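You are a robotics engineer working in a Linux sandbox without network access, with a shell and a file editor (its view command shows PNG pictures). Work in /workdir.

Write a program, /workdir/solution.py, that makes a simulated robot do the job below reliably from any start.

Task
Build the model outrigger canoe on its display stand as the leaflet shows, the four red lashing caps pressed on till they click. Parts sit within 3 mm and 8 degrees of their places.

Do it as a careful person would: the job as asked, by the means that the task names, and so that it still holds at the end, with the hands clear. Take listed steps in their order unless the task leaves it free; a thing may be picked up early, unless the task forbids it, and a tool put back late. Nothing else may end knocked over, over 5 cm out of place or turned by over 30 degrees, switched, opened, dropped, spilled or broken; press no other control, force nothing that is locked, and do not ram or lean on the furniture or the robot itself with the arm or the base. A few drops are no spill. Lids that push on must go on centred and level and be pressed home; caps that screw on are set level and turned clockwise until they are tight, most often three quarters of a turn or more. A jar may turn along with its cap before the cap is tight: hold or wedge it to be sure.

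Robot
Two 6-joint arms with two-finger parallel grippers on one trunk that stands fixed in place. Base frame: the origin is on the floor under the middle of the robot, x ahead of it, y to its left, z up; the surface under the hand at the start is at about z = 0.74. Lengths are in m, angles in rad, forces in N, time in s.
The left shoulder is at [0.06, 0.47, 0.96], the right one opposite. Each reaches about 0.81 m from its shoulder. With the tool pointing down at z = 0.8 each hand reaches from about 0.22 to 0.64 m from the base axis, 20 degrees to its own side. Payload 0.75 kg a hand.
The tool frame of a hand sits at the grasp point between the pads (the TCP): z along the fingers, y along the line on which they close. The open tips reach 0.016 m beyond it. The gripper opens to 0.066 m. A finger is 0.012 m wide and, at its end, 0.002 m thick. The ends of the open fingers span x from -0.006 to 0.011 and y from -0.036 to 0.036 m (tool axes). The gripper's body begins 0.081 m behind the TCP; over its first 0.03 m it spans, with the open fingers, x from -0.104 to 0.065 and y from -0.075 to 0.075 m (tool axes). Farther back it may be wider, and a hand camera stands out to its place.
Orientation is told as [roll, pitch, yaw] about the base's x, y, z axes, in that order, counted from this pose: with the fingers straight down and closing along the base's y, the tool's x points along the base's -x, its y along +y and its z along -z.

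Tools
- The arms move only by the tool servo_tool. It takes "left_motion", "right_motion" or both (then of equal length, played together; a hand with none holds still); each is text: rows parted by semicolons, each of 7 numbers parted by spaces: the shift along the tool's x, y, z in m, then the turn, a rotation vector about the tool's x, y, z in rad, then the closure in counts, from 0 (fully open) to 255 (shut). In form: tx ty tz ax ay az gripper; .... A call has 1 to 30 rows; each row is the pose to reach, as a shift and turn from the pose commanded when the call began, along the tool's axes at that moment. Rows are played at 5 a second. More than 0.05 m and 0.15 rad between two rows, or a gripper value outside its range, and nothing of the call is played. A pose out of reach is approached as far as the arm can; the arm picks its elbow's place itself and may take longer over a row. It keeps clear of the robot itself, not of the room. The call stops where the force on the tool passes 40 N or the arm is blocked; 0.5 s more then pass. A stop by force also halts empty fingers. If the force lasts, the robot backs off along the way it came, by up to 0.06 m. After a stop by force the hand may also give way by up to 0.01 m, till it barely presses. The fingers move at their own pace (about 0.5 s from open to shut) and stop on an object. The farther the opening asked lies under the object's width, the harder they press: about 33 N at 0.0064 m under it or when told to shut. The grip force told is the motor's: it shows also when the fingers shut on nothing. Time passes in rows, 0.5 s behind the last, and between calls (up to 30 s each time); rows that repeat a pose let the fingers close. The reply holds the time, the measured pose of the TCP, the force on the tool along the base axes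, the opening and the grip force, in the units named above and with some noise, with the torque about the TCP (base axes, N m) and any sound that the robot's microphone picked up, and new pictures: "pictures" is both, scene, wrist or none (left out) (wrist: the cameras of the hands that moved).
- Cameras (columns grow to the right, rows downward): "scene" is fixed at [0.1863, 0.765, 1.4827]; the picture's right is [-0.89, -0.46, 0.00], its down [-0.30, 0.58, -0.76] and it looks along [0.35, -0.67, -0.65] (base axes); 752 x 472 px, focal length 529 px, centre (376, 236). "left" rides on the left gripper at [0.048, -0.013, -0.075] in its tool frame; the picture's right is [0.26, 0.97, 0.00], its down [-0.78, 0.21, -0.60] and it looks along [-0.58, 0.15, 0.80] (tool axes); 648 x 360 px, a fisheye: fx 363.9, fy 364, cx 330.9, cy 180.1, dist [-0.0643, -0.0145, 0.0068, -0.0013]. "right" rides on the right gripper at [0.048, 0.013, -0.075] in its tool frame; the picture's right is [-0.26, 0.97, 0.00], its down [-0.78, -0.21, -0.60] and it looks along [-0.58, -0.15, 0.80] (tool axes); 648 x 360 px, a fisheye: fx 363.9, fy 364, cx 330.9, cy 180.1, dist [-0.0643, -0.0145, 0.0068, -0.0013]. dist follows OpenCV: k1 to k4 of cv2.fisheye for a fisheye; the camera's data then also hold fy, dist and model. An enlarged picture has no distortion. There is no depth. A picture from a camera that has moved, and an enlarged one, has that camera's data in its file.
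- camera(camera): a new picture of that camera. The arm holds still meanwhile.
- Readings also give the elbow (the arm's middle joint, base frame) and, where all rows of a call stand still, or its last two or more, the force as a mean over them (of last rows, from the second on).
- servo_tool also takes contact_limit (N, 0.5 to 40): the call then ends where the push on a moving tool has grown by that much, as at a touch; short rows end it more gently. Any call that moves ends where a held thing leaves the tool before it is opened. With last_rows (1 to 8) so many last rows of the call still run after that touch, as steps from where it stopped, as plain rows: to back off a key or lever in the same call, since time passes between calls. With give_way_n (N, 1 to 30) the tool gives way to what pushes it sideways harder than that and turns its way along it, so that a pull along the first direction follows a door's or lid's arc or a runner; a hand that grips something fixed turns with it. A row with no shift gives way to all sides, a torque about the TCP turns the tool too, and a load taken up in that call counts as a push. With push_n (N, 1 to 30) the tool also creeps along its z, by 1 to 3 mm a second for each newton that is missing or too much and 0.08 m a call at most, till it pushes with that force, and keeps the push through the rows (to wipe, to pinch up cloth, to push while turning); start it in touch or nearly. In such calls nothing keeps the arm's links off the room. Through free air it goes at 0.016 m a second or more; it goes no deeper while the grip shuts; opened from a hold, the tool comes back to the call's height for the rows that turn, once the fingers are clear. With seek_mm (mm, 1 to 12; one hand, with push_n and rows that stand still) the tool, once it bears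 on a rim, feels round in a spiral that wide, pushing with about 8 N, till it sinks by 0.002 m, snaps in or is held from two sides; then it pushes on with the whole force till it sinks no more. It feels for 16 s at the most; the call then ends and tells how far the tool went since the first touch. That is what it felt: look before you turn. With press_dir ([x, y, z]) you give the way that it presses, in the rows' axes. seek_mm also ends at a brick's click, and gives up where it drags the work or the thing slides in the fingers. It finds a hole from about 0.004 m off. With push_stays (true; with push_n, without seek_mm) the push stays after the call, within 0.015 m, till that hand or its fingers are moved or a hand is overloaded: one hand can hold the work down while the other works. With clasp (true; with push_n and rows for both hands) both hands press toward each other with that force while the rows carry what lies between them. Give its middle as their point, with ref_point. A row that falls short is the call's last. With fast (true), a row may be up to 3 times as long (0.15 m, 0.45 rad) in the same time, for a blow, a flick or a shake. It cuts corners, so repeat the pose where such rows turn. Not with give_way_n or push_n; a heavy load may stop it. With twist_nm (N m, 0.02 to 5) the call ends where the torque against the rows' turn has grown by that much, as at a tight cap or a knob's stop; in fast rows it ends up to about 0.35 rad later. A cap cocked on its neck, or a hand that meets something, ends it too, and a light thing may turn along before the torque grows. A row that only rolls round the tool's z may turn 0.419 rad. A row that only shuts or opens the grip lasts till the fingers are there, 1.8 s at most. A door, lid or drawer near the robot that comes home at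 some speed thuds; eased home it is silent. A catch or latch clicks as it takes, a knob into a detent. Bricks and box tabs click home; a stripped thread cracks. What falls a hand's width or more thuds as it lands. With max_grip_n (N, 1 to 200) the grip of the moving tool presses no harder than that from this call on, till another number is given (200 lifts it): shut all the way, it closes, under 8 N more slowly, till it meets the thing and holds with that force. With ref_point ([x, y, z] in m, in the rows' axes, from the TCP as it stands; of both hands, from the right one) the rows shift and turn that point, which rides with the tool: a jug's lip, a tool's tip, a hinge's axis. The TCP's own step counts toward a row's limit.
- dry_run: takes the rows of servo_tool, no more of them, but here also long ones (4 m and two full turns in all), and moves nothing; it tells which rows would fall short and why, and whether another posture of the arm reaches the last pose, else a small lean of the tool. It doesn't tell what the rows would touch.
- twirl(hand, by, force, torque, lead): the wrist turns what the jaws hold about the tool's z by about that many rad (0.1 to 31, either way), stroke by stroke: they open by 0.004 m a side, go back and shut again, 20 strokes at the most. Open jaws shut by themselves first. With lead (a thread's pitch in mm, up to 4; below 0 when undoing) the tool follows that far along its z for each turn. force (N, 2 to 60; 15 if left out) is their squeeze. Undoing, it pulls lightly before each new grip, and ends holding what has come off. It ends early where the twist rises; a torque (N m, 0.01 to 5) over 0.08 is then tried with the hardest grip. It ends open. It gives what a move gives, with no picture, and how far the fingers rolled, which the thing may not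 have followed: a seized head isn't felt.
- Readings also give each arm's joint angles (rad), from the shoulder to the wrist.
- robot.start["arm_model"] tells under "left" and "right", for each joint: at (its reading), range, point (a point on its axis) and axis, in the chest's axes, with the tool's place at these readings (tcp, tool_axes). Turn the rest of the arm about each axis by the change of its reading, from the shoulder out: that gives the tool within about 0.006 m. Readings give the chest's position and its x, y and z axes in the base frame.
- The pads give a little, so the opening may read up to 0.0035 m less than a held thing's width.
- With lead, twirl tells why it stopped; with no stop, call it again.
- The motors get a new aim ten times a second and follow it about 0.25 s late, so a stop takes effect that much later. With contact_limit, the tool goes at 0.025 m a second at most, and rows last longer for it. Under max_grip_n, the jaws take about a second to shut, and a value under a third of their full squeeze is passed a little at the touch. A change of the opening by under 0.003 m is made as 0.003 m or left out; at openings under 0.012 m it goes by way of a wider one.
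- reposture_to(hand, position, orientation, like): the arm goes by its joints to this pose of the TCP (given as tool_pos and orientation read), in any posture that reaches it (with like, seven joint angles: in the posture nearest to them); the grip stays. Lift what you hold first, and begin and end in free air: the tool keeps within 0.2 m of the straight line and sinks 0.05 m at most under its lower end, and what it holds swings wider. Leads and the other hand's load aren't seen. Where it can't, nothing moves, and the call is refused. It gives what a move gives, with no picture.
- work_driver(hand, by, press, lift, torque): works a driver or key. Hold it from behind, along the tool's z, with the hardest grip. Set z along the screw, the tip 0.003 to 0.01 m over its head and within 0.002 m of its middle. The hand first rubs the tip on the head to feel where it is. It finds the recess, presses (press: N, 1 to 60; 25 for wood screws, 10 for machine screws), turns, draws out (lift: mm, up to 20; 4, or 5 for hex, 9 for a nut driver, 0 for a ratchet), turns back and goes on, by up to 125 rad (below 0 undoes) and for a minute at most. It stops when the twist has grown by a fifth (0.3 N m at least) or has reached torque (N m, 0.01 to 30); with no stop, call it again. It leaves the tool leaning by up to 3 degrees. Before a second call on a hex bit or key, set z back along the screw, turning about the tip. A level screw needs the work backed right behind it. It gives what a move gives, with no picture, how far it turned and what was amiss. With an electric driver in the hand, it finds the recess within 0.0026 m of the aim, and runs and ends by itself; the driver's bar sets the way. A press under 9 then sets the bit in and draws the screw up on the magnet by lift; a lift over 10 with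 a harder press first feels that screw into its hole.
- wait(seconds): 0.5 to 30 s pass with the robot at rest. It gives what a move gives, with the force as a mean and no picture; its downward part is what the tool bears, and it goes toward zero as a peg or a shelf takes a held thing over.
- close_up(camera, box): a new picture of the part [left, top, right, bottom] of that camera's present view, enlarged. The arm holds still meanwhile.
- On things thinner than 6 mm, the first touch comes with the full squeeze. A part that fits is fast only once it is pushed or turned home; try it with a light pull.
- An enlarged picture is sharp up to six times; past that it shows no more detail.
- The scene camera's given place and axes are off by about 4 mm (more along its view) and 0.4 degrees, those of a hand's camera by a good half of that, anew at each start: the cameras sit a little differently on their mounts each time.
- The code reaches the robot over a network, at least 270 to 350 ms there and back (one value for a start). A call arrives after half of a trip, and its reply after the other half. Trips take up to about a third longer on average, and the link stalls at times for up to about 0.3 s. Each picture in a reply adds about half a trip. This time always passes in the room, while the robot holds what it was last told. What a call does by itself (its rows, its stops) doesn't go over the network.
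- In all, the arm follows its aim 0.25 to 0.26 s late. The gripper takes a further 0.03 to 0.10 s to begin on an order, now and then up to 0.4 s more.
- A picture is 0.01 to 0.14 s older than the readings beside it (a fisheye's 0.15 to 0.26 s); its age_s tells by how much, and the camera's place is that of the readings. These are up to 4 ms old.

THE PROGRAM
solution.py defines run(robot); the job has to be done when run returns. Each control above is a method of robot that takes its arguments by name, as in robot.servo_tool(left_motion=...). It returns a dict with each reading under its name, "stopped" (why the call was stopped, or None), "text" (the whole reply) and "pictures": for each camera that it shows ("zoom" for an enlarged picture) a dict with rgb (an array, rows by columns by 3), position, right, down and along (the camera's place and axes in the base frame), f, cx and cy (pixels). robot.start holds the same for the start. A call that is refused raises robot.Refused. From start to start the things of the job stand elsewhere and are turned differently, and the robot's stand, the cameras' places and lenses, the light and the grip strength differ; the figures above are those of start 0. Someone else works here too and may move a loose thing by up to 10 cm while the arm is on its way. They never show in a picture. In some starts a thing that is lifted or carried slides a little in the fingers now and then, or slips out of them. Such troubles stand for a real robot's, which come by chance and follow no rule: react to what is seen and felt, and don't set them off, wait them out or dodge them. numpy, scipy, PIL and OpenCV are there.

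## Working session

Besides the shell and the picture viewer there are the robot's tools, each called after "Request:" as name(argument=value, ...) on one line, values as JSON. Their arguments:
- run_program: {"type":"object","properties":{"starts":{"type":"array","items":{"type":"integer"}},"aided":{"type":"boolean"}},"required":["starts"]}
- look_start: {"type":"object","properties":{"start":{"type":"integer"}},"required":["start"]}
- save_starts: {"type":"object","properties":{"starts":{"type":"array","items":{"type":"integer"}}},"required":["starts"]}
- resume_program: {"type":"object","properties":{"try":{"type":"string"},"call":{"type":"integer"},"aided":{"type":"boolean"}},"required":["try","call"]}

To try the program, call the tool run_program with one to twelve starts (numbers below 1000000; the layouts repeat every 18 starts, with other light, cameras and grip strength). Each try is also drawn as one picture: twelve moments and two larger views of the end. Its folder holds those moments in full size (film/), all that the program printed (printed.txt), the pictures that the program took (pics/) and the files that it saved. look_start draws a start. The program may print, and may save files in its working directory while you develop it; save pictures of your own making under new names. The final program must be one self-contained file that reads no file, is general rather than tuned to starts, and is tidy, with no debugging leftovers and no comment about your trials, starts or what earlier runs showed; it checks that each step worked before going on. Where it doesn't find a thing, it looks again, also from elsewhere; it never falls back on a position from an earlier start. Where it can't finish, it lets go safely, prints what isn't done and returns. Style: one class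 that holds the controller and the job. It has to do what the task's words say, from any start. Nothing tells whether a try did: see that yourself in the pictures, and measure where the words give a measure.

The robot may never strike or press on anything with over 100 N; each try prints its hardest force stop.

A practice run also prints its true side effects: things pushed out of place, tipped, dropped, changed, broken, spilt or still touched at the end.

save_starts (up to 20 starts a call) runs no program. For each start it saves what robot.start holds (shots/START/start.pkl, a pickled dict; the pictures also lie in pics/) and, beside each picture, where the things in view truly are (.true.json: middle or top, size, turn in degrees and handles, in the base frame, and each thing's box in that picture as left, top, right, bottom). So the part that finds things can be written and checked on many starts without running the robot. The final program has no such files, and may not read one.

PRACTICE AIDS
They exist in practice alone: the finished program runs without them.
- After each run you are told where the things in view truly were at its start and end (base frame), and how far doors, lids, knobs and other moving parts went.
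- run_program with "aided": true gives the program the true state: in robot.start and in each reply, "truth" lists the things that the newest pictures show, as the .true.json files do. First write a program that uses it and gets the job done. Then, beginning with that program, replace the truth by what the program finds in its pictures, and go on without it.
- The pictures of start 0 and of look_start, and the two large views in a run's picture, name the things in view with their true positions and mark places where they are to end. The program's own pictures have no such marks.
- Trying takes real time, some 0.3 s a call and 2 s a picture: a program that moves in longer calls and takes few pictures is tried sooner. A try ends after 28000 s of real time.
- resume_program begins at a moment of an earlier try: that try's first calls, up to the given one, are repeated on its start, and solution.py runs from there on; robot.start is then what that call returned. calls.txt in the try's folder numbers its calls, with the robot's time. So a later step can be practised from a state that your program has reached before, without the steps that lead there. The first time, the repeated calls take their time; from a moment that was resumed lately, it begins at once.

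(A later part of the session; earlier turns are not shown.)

```bash
cd /workdir; cat src/seek.py
```

```text
from hands import *

LOOKOUTS = ((0.31, 0.07, -0.15), (0.44, 0.2, -0.5), (0.48, 0.46, -0.15), (0.3, 0.36, -0.15))


class Seek(Hands):
    # -------------------------------------------------------------- finding things

    def overview(self, hand):
        """A wide picture of what the hand's camera sees in front of the fingers; it also tells the table's colour."""
        camera = self.arms[hand].camera
        view = self.expose(self.photograph(camera, apply(self.pose(camera), unit(np.array([0, -0.25, 1]))), 0.57))
        pixels = np.argwhere(view.free[::8, ::8])[:, ::-1] * 8
        spots = self.rays_to(view, pixels, TABLE)[:, :2]
        x, y = pixels[((spots > WORK_AREA[0] + 0.1) & (spots < WORK_AREA[1] - 0.08)).all(1)].T
        if len(x) > 100:
            camera.table = view.table = np.median(view.image[y, x], 0)
        return view

    def rays_to(self, view, pixels, heights):
        """Where the rays through these pixels come down to these heights."""
        eye = self.pose(view.camera)
        rays = np.c_[(pixels - view.centre) / view.f, np.ones(len(pixels))] @ eye[:3, :3].T
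        return eye[:3, 3] + rays * ((heights - eye[2, 3]) / np.minimum(rays[:, 2], -1e-3))[:, None]

    def on_table(self, view, name, rests, count=6000):
        """The poses in which the view may show a part that lies in one of these ways, and their likeness."""
        form, pixels, points = KINDS[name].form, [], []
        for tone in np.unique(form.tones[form.tones > 0]):
            found = np.argwhere((tone_maps(view)[tone] > 0.8) & view.free)[:, ::-1]
            spots = self.rays_to(view, found, TABLE)[:, :2]
            found, number = found[((spots > WORK_AREA[0]) & (spots < WORK_AREA[1])).all(1)], int(count * np.mean(form.tones == tone))
            if len(found) > 30:
                pixels += list(self.random.choice(found, number))
                points += list(self.random.choice(form.skin[form.tones == tone], number))
        if len(pixels) < count / 8:
            return []
        turning, count = len(KINDS[name].turns) <= 2 or len(rests) > 1, len(pixels)
        poses = np.array(rests)[self.random.integers(len(rests), size=count)]
        poses[:, :3] = Rotation.from_rotvec(self.random.uniform(0, 2 * np.pi * turning, (count, 1)) * Z).as_matrix() @ poses[:, :3]
        points = np.einsum("nij,nj->ni", poses[:, :3, :3], points) + poses[:, :3, 3]
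        ground = self.ground(self.rays_to(view, np.array(pixels), TABLE + 0.015 + points[:, 2]) - points)
        poses[:, :3, 3] += self.rays_to(view, np.array(pixels), ground + points[:, 2]) - points
        step = 0.22 * form.radius / MM + 2
        poses, _ = best_poses([view], form, poses, [step, step, 0], [0, 0, 0.35 * turning], form.centre)
        return list(zip(*best_poses([view], form, poses, [3, 3, 5], [0.05, 0.05, 0.03], form.centre, 12)))

    def in_rack(self, view, name):
        """The same for a part that stands in its rack."""
        rack, apart, height, lean = SLOTS[name]
        if not self.the(rack).found:
            return []
        poses = np.array([self.pose(self.the(rack)) @ placed(x, 0, height) @ turn @ frame(rotation(Y * lean))
                          for x in (-apart, apart) for turn in KINDS[rack].turns[:2 // len(KINDS[name].turns)]])
        self.expose(view, [thing for thing in self.things if thing.kind.endswith("rack")])
        return list(zip(*best_poses([view], KINDS[name].form, poses, 2.5, 0.05, 0 * Z)))

    def confirm(self, camera, thing, T, racked):
        """Checks in an enlarged picture that the thing is at T (camera frame), and enters it there if so."""
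        view = self.photograph(camera, apply(self.pose(camera) @ T, thing.form.corners))
        before, results = self.remember(), [(0.66 if thing.kind.endswith("rack") else 0.58, self.remember())]
        for settled in (True, False)[:1 + (thing.fallen or thing.kind in ("platform", "prow"))]:
            self.put(thing, camera, T)
            middle = self.middle(thing)
            self.loosen(thing, [1, 1, 7], [0.06, 0.06, 0.03], frame(swing(Z, unit(middle - self.pose(camera)[:3, 3])), middle))
            self.attach(thing, None)
            if settled and racked:
                rack, apart, height, _ = SLOTS[thing.kind]
                slots = [apply(self.pose(self.the(rack)), np.array([x, 0, height]) * MM) for x in (-apart, apart)]
                self.assume(thing, frame(thing.T[:3, :3], min(slots, key=lambda slot: norm(slot - thing.T[:3, 3]))), 1.5, 1, self.the(rack))
            elif settled:
                self.assume(thing, self.resting(thing), [99, 99, 0.4], [0.004, 0.004, 9])
            results.append((np.nan_to_num(self.align(view, [thing])[0]) - 0.03 * (not settled), self.remember()))
            self.restore(before)
        self.restore(max(results, key=lambda result: result[0])[1])
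        self.note("confirm", thing.kind, [round(r[0], 2) for r in results[1:]], thing.found and (self.middle(thing) * 1e3).round())
        return thing.found

    def scan(self, hand):
        """Looks from where the hand is: forgets the loose things that aren't at their places, and finds those that are missing."""
        view = self.overview(hand)
        known = [thing for thing in self.things if thing.found and thing.parent is None and inside(view, apply(view.back, self.middle(thing)))]
        self.note("known", self.match(view, known[:5]))
        for thing in known:
            if KINDS[thing.kind].grasps and thing.step is None:
                beneath = [other for other in known if other is thing or not KINDS[other.kind].grasps]
                like = best_poses([self.expose(view, beneath)], thing.form, self.pose(thing)[None], 1.5, 0.02, thing.form.centre, 1)[1][0]
                if like[2] > 0.7 and merit(like) < 0.5:
                    self.forget(thing)
                if merit(like) < 0.6 and like[2] >= 0.7: self.note("  weak", thing.kind, like)
        cells = apply(view.back, CELLS)
        x, y = np.clip(project(view, cells), 0, view.size - 1).astype(int).T
        room = cv2.distanceTransform(self.expose(view).free.astype(np.uint8), cv2.DIST_L2, 3)[y, x] * cells[:, 2] / view.f
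        self.searched += (np.clip(room / 0.025, 0, 1) * np.minimum(0.3 / norm(cells, axis=1), 1)) ** 2
        for name in dict.fromkeys(thing.kind for thing in self.things if not thing.found):
            spec, missing = KINDS[name], [thing for thing in self.things if thing.kind == name and not thing.found]
            fallen = any(thing.fallen for thing in missing)
            options = [(T, like, True) for T, like in self.in_rack(view, name)] if name in SLOTS else []
            if fallen or name == "prow" or name not in SLOTS:
                self.expose(view, [thing for thing in self.things if thing.kind in TOPS and (fallen or name in ("prow", "platform"))])
                options += [(T, like, False) for T, like in self.on_table(view, name, spec.rests if fallen or name == "prow" else spec.rests[:1])]
            options, tried = [(view.back @ T, like, racked) for T, like, racked in options], []
            for T, like, racked in sorted(options, key=lambda option: -merit(option[1])):
                middle = apply(T, spec.form.centre)
                if missing and merit(like) > 0.6 and like[1] > 0.5 and like[2] > 0.7 and all(
                        norm(np.cross(middle, ray)) > 0.009 + 0.2 * spec.form.radius for ray in tried):
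                    tried.append(unit(middle))
                    self.note("  try", name, like)
                    if self.confirm(view.camera, missing[0], T, racked):
                        missing.pop(0)

    def search(self, wanted, near=None, views=20):
        """Looks from place to place, first near a point and where it has looked least, till the wanted things are found."""
        interest = 0.03 + (0 if near is None else np.exp(-0.5 * (norm((CELLS - near)[:, :2], axis=1) / 0.08) ** 2))
        around = norm(CELLS[:, None] - CELLS, axis=2) < 0.07
        for _ in range(views):
            if all(thing.found for thing in wanted):
                return
            weights = interest * 0.1**self.searched * np.clip(cKDTree(self.cloud()[:, :2]).query(CELLS[:, :2])[0] / 0.02, 0.3, 1)
            patch = np.nonzero(around[np.argmax(around @ weights)])[0]
            points = CELLS[patch[np.argsort(-weights[patch])[:8]]]
            self.searched[patch] += 0.4
            nearer = HANDS[int(points[:, 1].mean() < 0)]
            hand = OTHER[nearer] if self.arms[nearer].load else nearer
            self.retire(OTHER[hand])
            if self.peer(hand, points, (0.28, 0.42), across=[X * 0.6, Y * 0.6]):
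                self.note("search", (points.mean(0) * 1e3).round())
                self.scan(hand)

    def find_again(self, thing):
        """Looks for a thing that has been moved or has fallen, first around the place where it last was."""
        self.searched[:] = 0
        self.search([thing], thing.seen_at, 7)
        if not thing.found:
            thing.fallen, self.searched[:] = True, 0
            self.search([thing], thing.seen_at)
        if not thing.found:
            raise Setback("found no %s" % thing.kind)

    def calibrate(self):
        """Learns the errors of each arm from views of the large parts and of its fingers."""
        large = [thing for thing in self.things[:3] if thing.found]
        points = np.array([self.middle(thing) + Z * 0.03 for thing in large])
        for hand, arm in self.arms.items():
            ray = 0 * X
            for opening in (WIDEST, 0.03, 0.01):
                if self.peer(hand, points, (0.24, 0.33), across=[ray], opening=opening):
                    ray, fingers = unit(points.mean(0) - self.pose(arm.camera)[:3, 3]), self.fingers(arm)
                    self.note("cal", self.look(arm.camera, large),
                    self.look(arm.camera, fingers, [apply(self.pose(finger), PAD) for finger in fingers], 0.02))
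            self.retire(hand)

    def survey(self):
        for hand in HANDS:
            self.anchor(hand, self.solve(hand, frame(DOWN, [*self.tool(hand)[:2, 3], 1.08])))
        for hand in HANDS:
            self.retire(hand)
        for hand in HANDS:
            for x, y, yaw in LOOKOUTS:
                self.travel(hand, frame(rotation(Z * yaw * SIDE[hand]) @ DOWN, [x, y * SIDE[hand], 1.07]))
                self.scan(hand)
            self.retire(hand)
        self.search(self.things[:3])
        self.calibrate()
        for _ in range(2):
            self.search([thing for thing in self.things if thing.kind != "rail"], views=10)
            for rack in {rack for rack, *_ in SLOTS.values()} - {SLOTS[thing.kind][0] for thing in self.things if thing.found and thing.kind in SLOTS}:
                self.forget(self.the(rack))
        spots = self.cloud()[:, :2]
        self.table = spots[:, 0].min(), 0.68, spots[:, 1].min(), spots[:, 1].max()
        self.front = max(self.table[0] + 0.06, 0.385)
```

```bash
cd /workdir; cat src/core.py
```

```text
from kit import *

# The shares of an outline that a picture has to bear out.
POOR, FAIR = 0.38, 0.5
WALL = 0.76
WORK_AREA = np.array([[0.21, -0.66], [0.76, 0.66]])
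# The series of the tangent, which makes the fisheye's formula fit a pinhole camera.
PINHOLE = (1 / 3, 2 / 15, 17 / 315, 62 / 2835)
CELLS = np.array([(x, y, TABLE + 0.008) for x in np.arange(0.27, 0.73, 0.025) for y in np.arange(-0.575, 0.58, 0.025)])


class Setback(Exception):
    """A step did not go as planned."""


class Core:
    def __init__(self, robot):
        self.robot, self.reading = robot, robot.start
        self.covariance, self.things, self.arms, self.nodes = np.zeros((0, 0)), [], {}, []
        self.random, self.steps, self.clicks = np.random.default_rng(0), leaflet(), 0
        for hand in HANDS:
            arm = self.arms[hand] = Record(
                hand=hand, base=self.node(None, frame(p=SHOULDER[hand]), spread([5, 5, 2], 0.006)),
                offset=np.zeros(6), offset_at=self.reserve(np.diag([0.02, 0.012, 0.015, 0.05, 0.04, 0.03]) ** 2),
                wobble=np.zeros(6), wobble_at=self.reserve(np.diag(WOBBLE) ** 2),
                aim=None, closure=0, lag=LAG.copy(), seen_from=self.joints(hand), load=None, grasp=None, held_at=0)
            mount = inverse(self.read_tool(hand)) @ camera_frame(robot.start["pictures"][hand])
            arm.camera = self.camera(hand, arm, mount, spread([1.8, 1.8, 2.8], 0.004))
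        self.scene = self.camera("scene", None, camera_frame(robot.start["pictures"]["scene"]), spread([4, 4, 6], 0.007))
        for name in KIT:
            self.add(name)
        self.searched, self.area = np.zeros(len(CELLS)), WORK_AREA.copy()

    def call(self, control, **arguments):
        """Works one of the robot's controls, and counts the clicks that are heard meanwhile."""
        try:
            reply = getattr(self.robot, control)(**arguments)
        except self.robot.Refused as refusal:
            raise Setback("%s was refused: %s" % (control, refusal))
        self.clicks += str(reply.get("heard")).count("snap")
        return reply

    # -------------------------------------------------------------- where things are
    # One Kalman filter holds the errors of the arms and cameras and the pose of every thing.

    def reserve(self, covariance):
        first = len(self.covariance)
        self.covariance = np.pad(self.covariance, (0, 6))
        self.covariance[first:, first:] = covariance
        return slice(first, first + 6)

    def node(self, parent, T, covariance, **fields):
        self.nodes.append(Record(parent=parent, T=T, at=self.reserve(covariance), **fields))
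        return self.nodes[-1]

    def camera(self, name, parent, T, covariance):
        picture = self.robot.start["pictures"][name]
        return self.node(parent, T, covariance, name=name, table=None, size=np.array(np.shape(picture["rgb"])[1::-1]),
                         focal=np.array([picture["f"], picture.get("fy") or picture["f"]]), centre=np.array([picture["cx"], picture["cy"]]),
                         dist=picture["dist"] if picture.get("model") == "fisheye" else PINHOLE)

    def add(self, name):
        self.things.append(self.node(None, np.eye(4), np.zeros((6, 6)), kind=name, form=KINDS[name].form,
                                     found=False, fallen=False, blocked=False, lingers=False, glimpse=None, seen_at=None, step=None))
        return self.things[-1]

    def the(self, name):
        return next(thing for thing in self.things if thing.kind == name)

    def read_tool(self, hand):
        R = Rotation.from_euler("xyz", self.reading[hand + "_orientation"]).as_matrix() @ DOWN
        return frame(R, self.reading[hand + "_tool_pos"])

    def joints(self, hand):
        return joints_for(hand, self.read_tool(hand))

    def frames(self, hand, q):
        """Where the joints and the tool truly are when the joints read q."""
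        arm = self.arms[hand]
        return arm.base.T @ frame(p=-SHOULDER[hand]) @ links(hand, q + arm.offset + arm.wobble)

    def solve(self, hand, T):
        """What the joints read when the tool truly is at T."""
        arm = self.arms[hand]
        return joints_for(hand, shifted(inverse(arm.base.T) @ T, SHOULDER[hand])) - arm.offset - arm.wobble

    def tool(self, hand):
        return self.frames(hand, self.joints(hand))[-1]

    def opening(self, hand):
        return self.reading[hand + "_grip_width"]

    def pose(self, node):
        """The pose in the base frame of an arm's tool, a camera or a thing."""
        if node is None:
            return np.eye(4)
        return self.tool(node.hand) if hasattr(node, "hand") else self.pose(node.parent) @ node.T

    def middle(self, thing):
        return apply(self.pose(thing), thing.form.centre)

    def sensitivity(self, node):
        """The node's twist, in its own frame, per change of the filter's state."""
        J = np.zeros((6, len(self.covariance)))
        if hasattr(node, "hand"):
            J[:, node.offset_at] = J[:, node.wobble_at] = jacobian(node.hand, self.joints(node.hand) + node.offset)
            J[:, node.base.at] = adjoint(inverse(self.pose(node)) @ node.base.T)
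        elif node is not None:
            J = adjoint(inverse(node.T)) @ self.sensitivity(node.parent)
            if node.at:
                J[:, node.at] += np.eye(6)
        return J

    def nudge(self, change):
        for arm in self.arms.values():
            arm.offset, arm.wobble = arm.offset + change[arm.offset_at], arm.wobble + change[arm.wobble_at]
        for node in self.nodes:
            node.T = node.T @ twist(change[node.at])

    def remember(self):
        keys = "T", "parent", "found", "offset", "wobble"
        return [(node, {key: vars(node)[key] for key in keys if key in vars(node)}) for node in (*self.nodes, *self.arms.values())], self.covariance.copy()

    def restore(self, memory):
        for node, values in memory[0]:
            vars(node).update(values)
        self.covariance = memory[1].copy()

    def loosen(self, thing, shift, turn, about=None):
        """Adds doubt about a thing's pose: in mm and rad along the base axes, or the axes of the frame about."""
        A = adjoint(inverse(self.pose(thing)) @ (frame(p=self.middle(thing)) if about is None else about))
        self.covariance[thing.at, thing.at] += A @ spread(shift, turn) @ A.T

    def put(self, thing, parent, T):
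        """Sets a thing's pose on its parent, forgetting what was known of it."""
        thing.parent, thing.T, thing.found = parent, T, True
        self.covariance[thing.at] = self.covariance[:, thing.at] = 0

    def attach(self, thing, parent):
        """Lets a thing ride on another parent from now on."""
        T = inverse(self.pose(parent)) @ self.pose(thing)
        F = np.eye(len(self.covariance))
        F[thing.at] = self.sensitivity(thing) - adjoint(inverse(T)) @ self.sensitivity(parent)
        thing.parent, thing.T, self.covariance = parent, T, F @ self.covariance @ F.T

    def assume(self, thing, W, shift, turn, host=None, about=None):
        """Takes it that a thing is at W, within these mm and rad along the base axes, or the axes of the frame about."""
        T, about = self.pose(thing), frame(p=self.middle(thing)) if about is None else about
        back = inverse(about)
        J = adjoint(back @ T) @ self.sensitivity(thing) - adjoint(back @ self.pose(host)) @ self.sensitivity(host)
        miss, K = untwist(back @ W @ inverse(T) @ about), self.covariance @ J.T
        weights = np.linalg.inv(J @ K + spread(shift, turn))
        self.nudge(K @ weights @ miss)
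        self.covariance = self.covariance - K @ weights @ K.T

    def age(self, arm):
        """The part of the joints' errors that depends on the posture changes as the arm moves."""
        q = self.joints(arm.hand)
        keep, arm.seen_from = math.exp(-0.01 - norm(q - arm.seen_from) / 1.5), q
        arm.wobble = arm.wobble * keep
        self.covariance[arm.wobble_at] *= keep
        self.covariance[:, arm.wobble_at] *= keep
        self.covariance[arm.wobble_at, arm.wobble_at] += np.diag(WOBBLE) ** 2 * (1 - keep**2)

    # -------------------------------------------------------------- seeing

    def photograph(self, camera, points, margin=0.008):
        """An enlarged picture around these points."""
        for arm in self.arms.values():
            self.age(arm)
        local = apply(inverse(self.pose(camera)), np.atleast_2d(points))
        off = np.minimum(np.arccos(unit(local)[:, 2]), 1.1)
        pixels = unit(local[:, :2]) * (off * np.polyval([*camera.dist[::-1], 1], off**2))[:, None] * camera.focal + camera.centre
        middle = np.clip((pixels.min(0) + pixels.max(0)) / 2, 12, camera.size - 12)
        half = np.clip(np.abs(pixels - middle).max() + margin * camera.focal.max() / norm(local, axis=1).min(), 36, 250)
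        middle[0] = np.clip(middle[0], half, camera.size[0] - half)
        halves = np.minimum(half, np.minimum(middle, camera.size - middle))
        reply = self.call("close_up", camera=camera.name, box=[int(round(x)) for x in (*(middle - halves), *(middle + halves))])
        view = make_view(reply["pictures"]["zoom"])
        view.camera, view.table = camera, camera.table
        return view

    def fingers(self, arm):
        """The two fingers, as things that ride on the arm."""
        return [Record(kind=None, form=form, parent=arm, T=frame(p=Y * side * self.opening(arm.hand) / 2), at=None) for side, form in FINGERS.items()]

    def bodies(self, eye):
        """All that can stand in the way of a camera: the thing, its shape, its pose and a margin."""
        found = [(thing, thing.form, self.pose(thing), 0.0) for thing in self.things if thing.found and getattr(thing.parent, "found", True)]
        for hand, arm in self.arms.items():
            frames = self.frames(hand, self.joints(hand))
            found += [("finger", finger.form, frames[-1] @ finger.T, 0.8 * MM) for finger in self.fingers(arm)]
            if eye is not arm.camera:
                found += [("arm", BODY[hand], frames[-1], 0.0), *[("arm", form, frames[i], 0.0) for i, form in LIMBS.items()]]
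        return found

    def covers(self, view):
        """The bodies in the view, with their poses in the camera's frame."""
        back = inverse(self.pose(view.camera))
        corner = math.atan(norm(np.maximum(np.abs(view.centre), np.abs(view.size - view.centre))) / view.f)
        found = [(thing, form, back @ T, grow) for thing, form, T, grow in self.bodies(view.camera)]
        return [item for item, p in zip(found, [apply(T, form.centre) for _, form, T, _ in found])
                if norm(p) < item[1].radius or math.acos(p[2] / norm(p)) < corner + math.asin(item[1].radius / norm(p))]

    def expose(self, view, ignored=()):
        """Readies a view for a search: its free pixels are those that no known body but the ignored ones fills."""
        view.back = inverse(self.pose(view.camera))
        view.free = open_pixels(view, [(form, T, grow) for thing, form, T, grow in self.covers(view) if not any(thing is t for t in ignored)])
        return view

    def outlines(self, view, things, count=300):
        back, covers = inverse(self.pose(view.camera)), self.covers(view)
        lines = []
        for thing in things:
            T = back @ self.pose(thing)
            way = unit(apply(T, thing.form.centre))
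            near = [(form, W, grow) for _, form, W, grow in covers if not (form is thing.form and np.allclose(W, T))
                    and norm(np.cross(apply(W, form.centre), way)) < form.radius + 1.5 * thing.form.radius]
            lines.append(outline(view, thing.form, T, near, count))
            lines[-1].T = T
        return lines

    def seen_sensitivity(self, view, things, lines):
        camera = self.sensitivity(view.camera)
        return np.vstack([adjoint(line.T) @ self.sensitivity(thing) - camera for thing, line in zip(things, lines)])

    def align(self, view, things):
        """Lays the things' outlines on the view's edges and updates the filter.

        Gives the share of each thing's outline that is matched, or NaN for one that is out of sight.
        """
        total, size = np.zeros(len(self.covariance)), 6 * len(things)
        blocks = [slice(i, i + 6) for i in range(0, size, 6)]
        for share in (1, 0.08):
            lines = self.outlines(view, things, 150)
            if sum(len(line.points) for line in lines) < 15:
                return np.full(len(things), np.nan)
            J = self.seen_sensitivity(view, things, lines)
            S = J @ self.covariance @ J.T
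            motion = np.concatenate([pixel_motion(view, line.points) @ np.eye(size)[block] for line, block in zip(lines, blocks)])
            change = hunt(view, *[np.concatenate([vars(line)[key] for line in lines]) for key in ("pixels", "normals")], motion, S * share)
            if not change.any():
                break
            step = self.covariance @ J.T @ np.linalg.solve(S + 1e-12 * np.eye(size), change)
            self.nudge(step)
            total += step
        for reach, width in ((9, 4), (5, 2.2), (4, 1.4)):
            lines = self.outlines(view, things)
            J = self.seen_sensitivity(view, things, lines)
            S, change, found = J @ self.covariance @ J.T, np.zeros(size), []
            for thing, line, block in zip(things, lines, blocks):
                A = adjoint(line.T @ frame(p=thing.form.centre))
                doubt = 0.12 if thing.kind else 0.3
                depth = np.r_[apply(line.T, thing.form.centre), 0, 0, 0] * doubt * MM / thing.form.radius
                S[block, block] += A @ spread(doubt, doubt * MM / thing.form.levers) @ A.T + np.outer(depth, depth)
                if len(line.points) > 9:
                    rows = np.einsum("ni,nij->nj", line.normals, pixel_motion(view, line.points))
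                    found.append((block, rows, emphasis(line.normals), crossings(view, line.pixels, line.normals, reach), 0.25 * MM * view.f / line.points[:, 2]))
            for _ in range(3):
                information, pull, scores = np.zeros((size, size)), np.zeros(size), np.full(len(things), np.nan)
                for block, rows, shares, (offsets, strengths), blur in found:
                    offset, trust = nearest_crossing(offsets, strengths, rows @ change[block], np.hypot(width, 0.7 * blur)[:, None])
                    weighted = rows.T * trust / (4 + 4 * blur**2)
                    information[block, block], pull[block] = weighted @ rows, weighted @ offset
                    scores[block.start // 6] = trust @ shares
                gain = np.linalg.inv(np.eye(size) + information @ S)
                weights = gain @ (pull + information @ J @ total)
                change = S @ weights - J @ total
            step = self.covariance @ J.T @ weights - total
            self.nudge(step)
            total += step
        K = self.covariance @ J.T
        self.covariance = self.covariance - K @ gain @ information @ K.T
        self.covariance = (self.covariance + self.covariance.T) / 2
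        return scores

    def match(self, view, things):
        """Aligns the things, leaving out those that the view does not bear out; if that is all, the arm may be farther off than thought."""
        memory, scores, kept, arm = self.remember(), np.full(len(things), np.nan), np.arange(len(things)), view.camera.parent
        while len(kept):
            scores[kept] = self.align(view, [things[i] for i in kept])
            if not (scores[kept] < POOR).any():
                break
            self.restore(memory)
            kept = kept[scores[kept] >= POOR]
        if arm and (scores < FAIR).any() and not (scores > FAIR).any():
            first = self.remember()
            self.restore(memory)
            self.covariance[arm.wobble_at, arm.wobble_at] += np.diag(3 * WOBBLE) ** 2
            again = self.align(view, things)
            if (again > 0.62).any() and not (again < POOR).any():
                return again
            self.restore(first)
        return scores

    # -------------------------------------------------------------- keeping clear

    def rides_on(self, thing, carrier):
        return thing is carrier or getattr(thing, "parent", None) is not None and self.rides_on(thing.parent, carrier)

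    def cloud(self, without=()):
        """Points on all the things that are neither held nor among or upon those in without."""
        return np.concatenate([np.zeros((0, 3))] + [
            apply(self.pose(thing), thing.form.skin) for thing in self.things
            if thing.found and not any(self.rides_on(thing, carrier) for carrier in (*without, *self.arms.values()))])

    def arm_cloud(self, hand, q, opening, load=None):
        """Points on an arm and on its load (a shape and its pose in the hand)."""
        frames = self.frames(hand, q)
        return np.concatenate([apply(frames[-1], gripper_points(hand, opening)), apply(frames[2], LIMBS[2].skin[::12]),
                               *([apply(frames[-1] @ load[1], load[0].skin)] if load else [])])

    def load(self, hand):
        held = self.arms[hand].load
        return held and (held.form, held.T)

    def slots(self, name):
        """The poses that a part may have in its rack."""
        rack, apart, height, lean = SLOTS[name]
        return [self.pose(self.the(rack)) @ placed(x, 0, height) @ turn @ frame(rotation(Y * lean))
                for x in (-apart, apart) for turn in KINDS[rack].turns[:2 // len(KINDS[name].turns)] if self.the(rack).found]

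    def unknown(self):
        """Where missing things may stand: where they last were, in their racks, or anywhere as long as the rack is missing too."""
        clouds = []
        for thing in self.things:
            if not thing.found and thing.lingers:
                clouds.append(apply(self.pose(thing), thing.form.skin))
            if not thing.found and not thing.fallen and not thing.step and thing.kind in SLOTS:
                clouds += [apply(W, thing.form.skin) for W in self.slots(thing.kind)] or [CELLS + Z * thing.form.corners[:, 2].max()]
        return clouds

    def obstacles(self, hand):
        other = OTHER[hand]
        return np.concatenate([self.cloud(), *self.unknown(), self.arm_cloud(other, self.joints(other), self.opening(other), self.load(other))])

    def clearance(self, hand, q, points, opening, load=None, furniture=True):
        """The gap between the arm with its load and the points or the furniture."""
        frames = self.frames(hand, q)
        tool = frames[-1]
        local = (points - tool[:3, 3]) @ tool[:3, :3]
        gap = gripper_gap(hand, local, opening)
        if furniture:
            gap = min(gap, tip_height(tool, opening) + 6 * MM - TABLE, headroom(tool, BODY[hand].corners) - 4 * MM)
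        elbow, way = frames[2][:3, 3], frames[2][:3, 2]
        high = points[points[:, 2] > min(frames[4][2, 3], elbow[2]) - 0.08] - elbow
        if len(high):
            gap = min(gap, norm(high - np.clip(high @ way, 0, FOREARM)[:, None] * way, axis=1).min() - 0.038)
        if load:
            form, T = load
            local = apply(inverse(T), local)
            local = local[((local > form.corners.min(0) - 0.03) & (local < form.corners.max(0) + 0.03)).all(1)]
            if len(local):
                gap = min(gap, (form.hull[:, :3] @ local.T + form.hull[:, 3:]).max(0).min())
            if furniture:
                gap = min(gap, headroom(tool @ T, form.corners), WALL - apply(tool @ T, form.corners)[:, 0].max())
        return gap

    def route(self, hand, goal, opening):
        """Joint waypoints from where the arm is to the goal, clear of everything."""
        start, points, load = self.joints(hand), self.obstacles(hand), self.load(hand)
        ends = [(q, self.clearance(hand, q, points, opening, load)) for q in (start, goal)]
        sweep, known = load[0].radius if load else 0, {}

        def length(a, b):
            return norm((a - b) * [0.6, 0.6, 0.45, 0.25 + sweep, 0.25 + sweep, 0.12 + sweep])

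        def free(a, b, margin):
            key = a.tobytes(), b.tobytes(), margin
            if key not in known:
                path = [a, *legs(a, b)]
                samples = np.concatenate([np.linspace(p, q, int(length(p, q) / 0.015) + 2) for p, q in zip(path, path[1:])])
                known[key] = all(
                    self.clearance(hand, q, points, opening, load) > min(margin, *[gap - 1.5 * MM + 0.1 * length(q, end) for end, gap in ends])
                    for q in self.random.permutation(samples))
            return known[key]

        def exits(q):
            T = self.frames(hand, q)[-1]
            inward = unit((SHOULDER[hand] - T[:3, 3]) * [1, 1, 0])
            ways = [Z * 0.04, -T[:3, 2] * 0.06, Z * 0.1, -T[:3, 2] * 0.13, Z * 0.1 + inward * 0.04, Z * 0.2 + inward * 0.1]
            return [q] + [p for p in (self.solve(hand, shifted(T, way)) for way in ways) if leeway(p) > -0.03]

        scatter = self.random.normal(size=(40, 6)) * [0.3, 0.35, 0.3, 0.2, 0.3, 0.3] * np.linspace(0.4, 1.4, 40)[:, None]
        middles = [[]] + [[q] for q in (start + goal) / 2 + scatter - [0, 0.3, 0, 0, 0, 0] if leeway(q) > 0]
        paths = [[start, a, *middle, b, goal] for a, b, middle in itertools.product(exits(start), exits(goal), middles)]
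        paths.sort(key=lambda path: sum(map(length, path, path[1:])) + 0.1 * len(path))
        for margin in (20 * MM, 8 * MM, 3 * MM):
            for path in paths:
                if all(free(a, b, margin) for a, b in zip([path[0], path[-2], *path[1:-2]], [path[1], path[-1], *path[2:-1]])):
                    return [b for a, b in zip(path, path[1:]) if b is not a]
        self.note("ROUTE", start, goal, [gap for _, gap in ends], len(exits(start)), len(exits(goal)))
        raise Setback("no free way for the %s hand" % hand)

    # -------------------------------------------------------------- moving

    def lag(self, arm, q, way):
        """How far the joints stay off their aims after turning this way; a joint that is to rest gets the middle."""
        lag = arm.lag * self.lag_scale(q)
        return lag.mean(0) + (lag[1] - lag[0]) / 2 * np.clip(way / 1.2e-3, -1, 1)

    @staticmethod
    def lag_scale(q):
        scale = np.ones((2, 6))
        scale[0, 1] = max(0.3, (UPPER_ARM[0] * math.cos(q[1]) + UPPER_ARM[2] * math.sin(q[1]) + FOREARM * math.sin(q[1] + q[2])) / 0.5)
        return scale

    def aim(self, hand):
        """The pose that the arm has last been told; at the start and after a stop it is told anew to stay where it is."""
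        arm, q = self.arms[hand], self.joints(hand)
        if arm.aim is None:
            aim = tool_at(hand, q - self.lag(arm, q, 0 * q))
            self.reading = self.call("reposture_to", hand=hand, position=aim[:3, 3].tolist(), like=self.reading[hand + "_joint angles"],
                                     orientation=Rotation.from_matrix(aim[:3, :3] @ DOWN).as_euler("xyz").tolist())
            arm.aim = aim
        return arm.aim

    def send(self, hand, aims, **options):
        """Plays these aims for the tool, one a row; a stop is a setback."""
        arm, rows = self.arms[hand], []
        for aim in aims:
            last = rows[-1] if rows else self.aim(hand)
            count = int(max(norm(aim[:3, 3] - last[:3, 3]) / 0.048, angle(aim, last) / 0.145)) + 1
            rows += [between(last, aim, i / count) for i in range(1, count + 1)]
        for first in range(0, len(rows), 30):
            back, part = inverse(arm.aim), rows[first:first + 30]
            text = "; ".join(" ".join("%.6f" % x for x in untwist(back @ row)) + " %d" % arm.closure for row in part)
            self.reading = self.call("servo_tool", **{hand + "_motion": text}, **options)
            arm.aim = part[-1]
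            if self.reading["stopped"] or any("out of reach" in key for key in self.reading):
                arm.aim = self.arms[OTHER[hand]].aim = None
                raise Setback("the %s hand was stopped: %s" % (hand, self.reading["stopped"] or "out of reach"))

    def play(self, hand, path, speed=0.2, learn=True, **options):
        """Runs the arm through joint waypoints, aiming ahead of each joint by its lag."""
        arm, start, aims = self.arms[hand], self.joints(hand), []
        path = [q for a, b in zip([start, *path], path) for q in legs(a, b)]
        for a, b in zip([start, *path], path):
            way, stretched = b - a, min(a[2], b[2]) < STRETCHED
            count = int(norm(way * [0.6, 0.5, 0.4, 0.2, 0.2, 0.2]) / (0.2 * speed)) + 1
            way[1:3] += stretched * 0.9e-3 * np.sign(way[1] + way[2])
            aims += [q - self.lag(arm, q, way) for q in np.linspace(a, b, count + 1)[0 if stretched or count > 1 and not aims else 1:]]
        aims = np.clip(aims, JOINT_RANGE[0] - 0.06, JOINT_RANGE[1] + 0.025)
        self.send(hand, [tool_at(hand, q) for q in aims], **options)
        if learn and len(path) == 1:
            way = path[-1] - start
            self.learn(arm, aims[-1], way * ((np.abs(way) > 5e-3) & (np.abs(way) < 0.15)), 0.15)

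    def learn(self, arm, aim, way, gain):
        """Updates the lag of the joints that have just turned toward their aims."""
        q = self.joints(arm.hand)
        behind = (q - aim) / self.lag_scale(q)
        for joint in np.nonzero(way)[0]:
            at = int(way[joint] > 0), joint
            arm.lag[at] += gain * np.clip(behind[at] - arm.lag[at], -0.009, 0.009)

    def inch(self, hand, way, gain=0.3):
        """Turns some joints a little, and leaves all aims where friction holds the joints best."""
        arm, q = self.arms[hand], self.joints(hand)
        aim = q + way - self.lag(arm, q, np.sign(way))
        self.send(hand, [tool_at(hand, p) for p in (aim, aim, q + way - self.lag(arm, q, 0 * way))])
        self.learn(arm, aim, way, gain)

    def slide(self, hand, T, speed=0.06, **options):
        """Moves the tool to T on a straight line."""
        start = self.tool(hand)
        count = int(max(norm(T[:3, 3] - start[:3, 3]) / 0.035, angle(T, start) / 0.2)) + 1
        self.play(hand, [self.solve(hand, between(start, T, i / count)) for i in range(1, count + 1)], speed, **options)

    def grip(self, hand, opening, **options):
        arm = self.arms[hand]
        arm.closure = int(np.interp(opening, *CLOSURES))
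        self.send(hand, [self.aim(hand)] * 2, **options)
```

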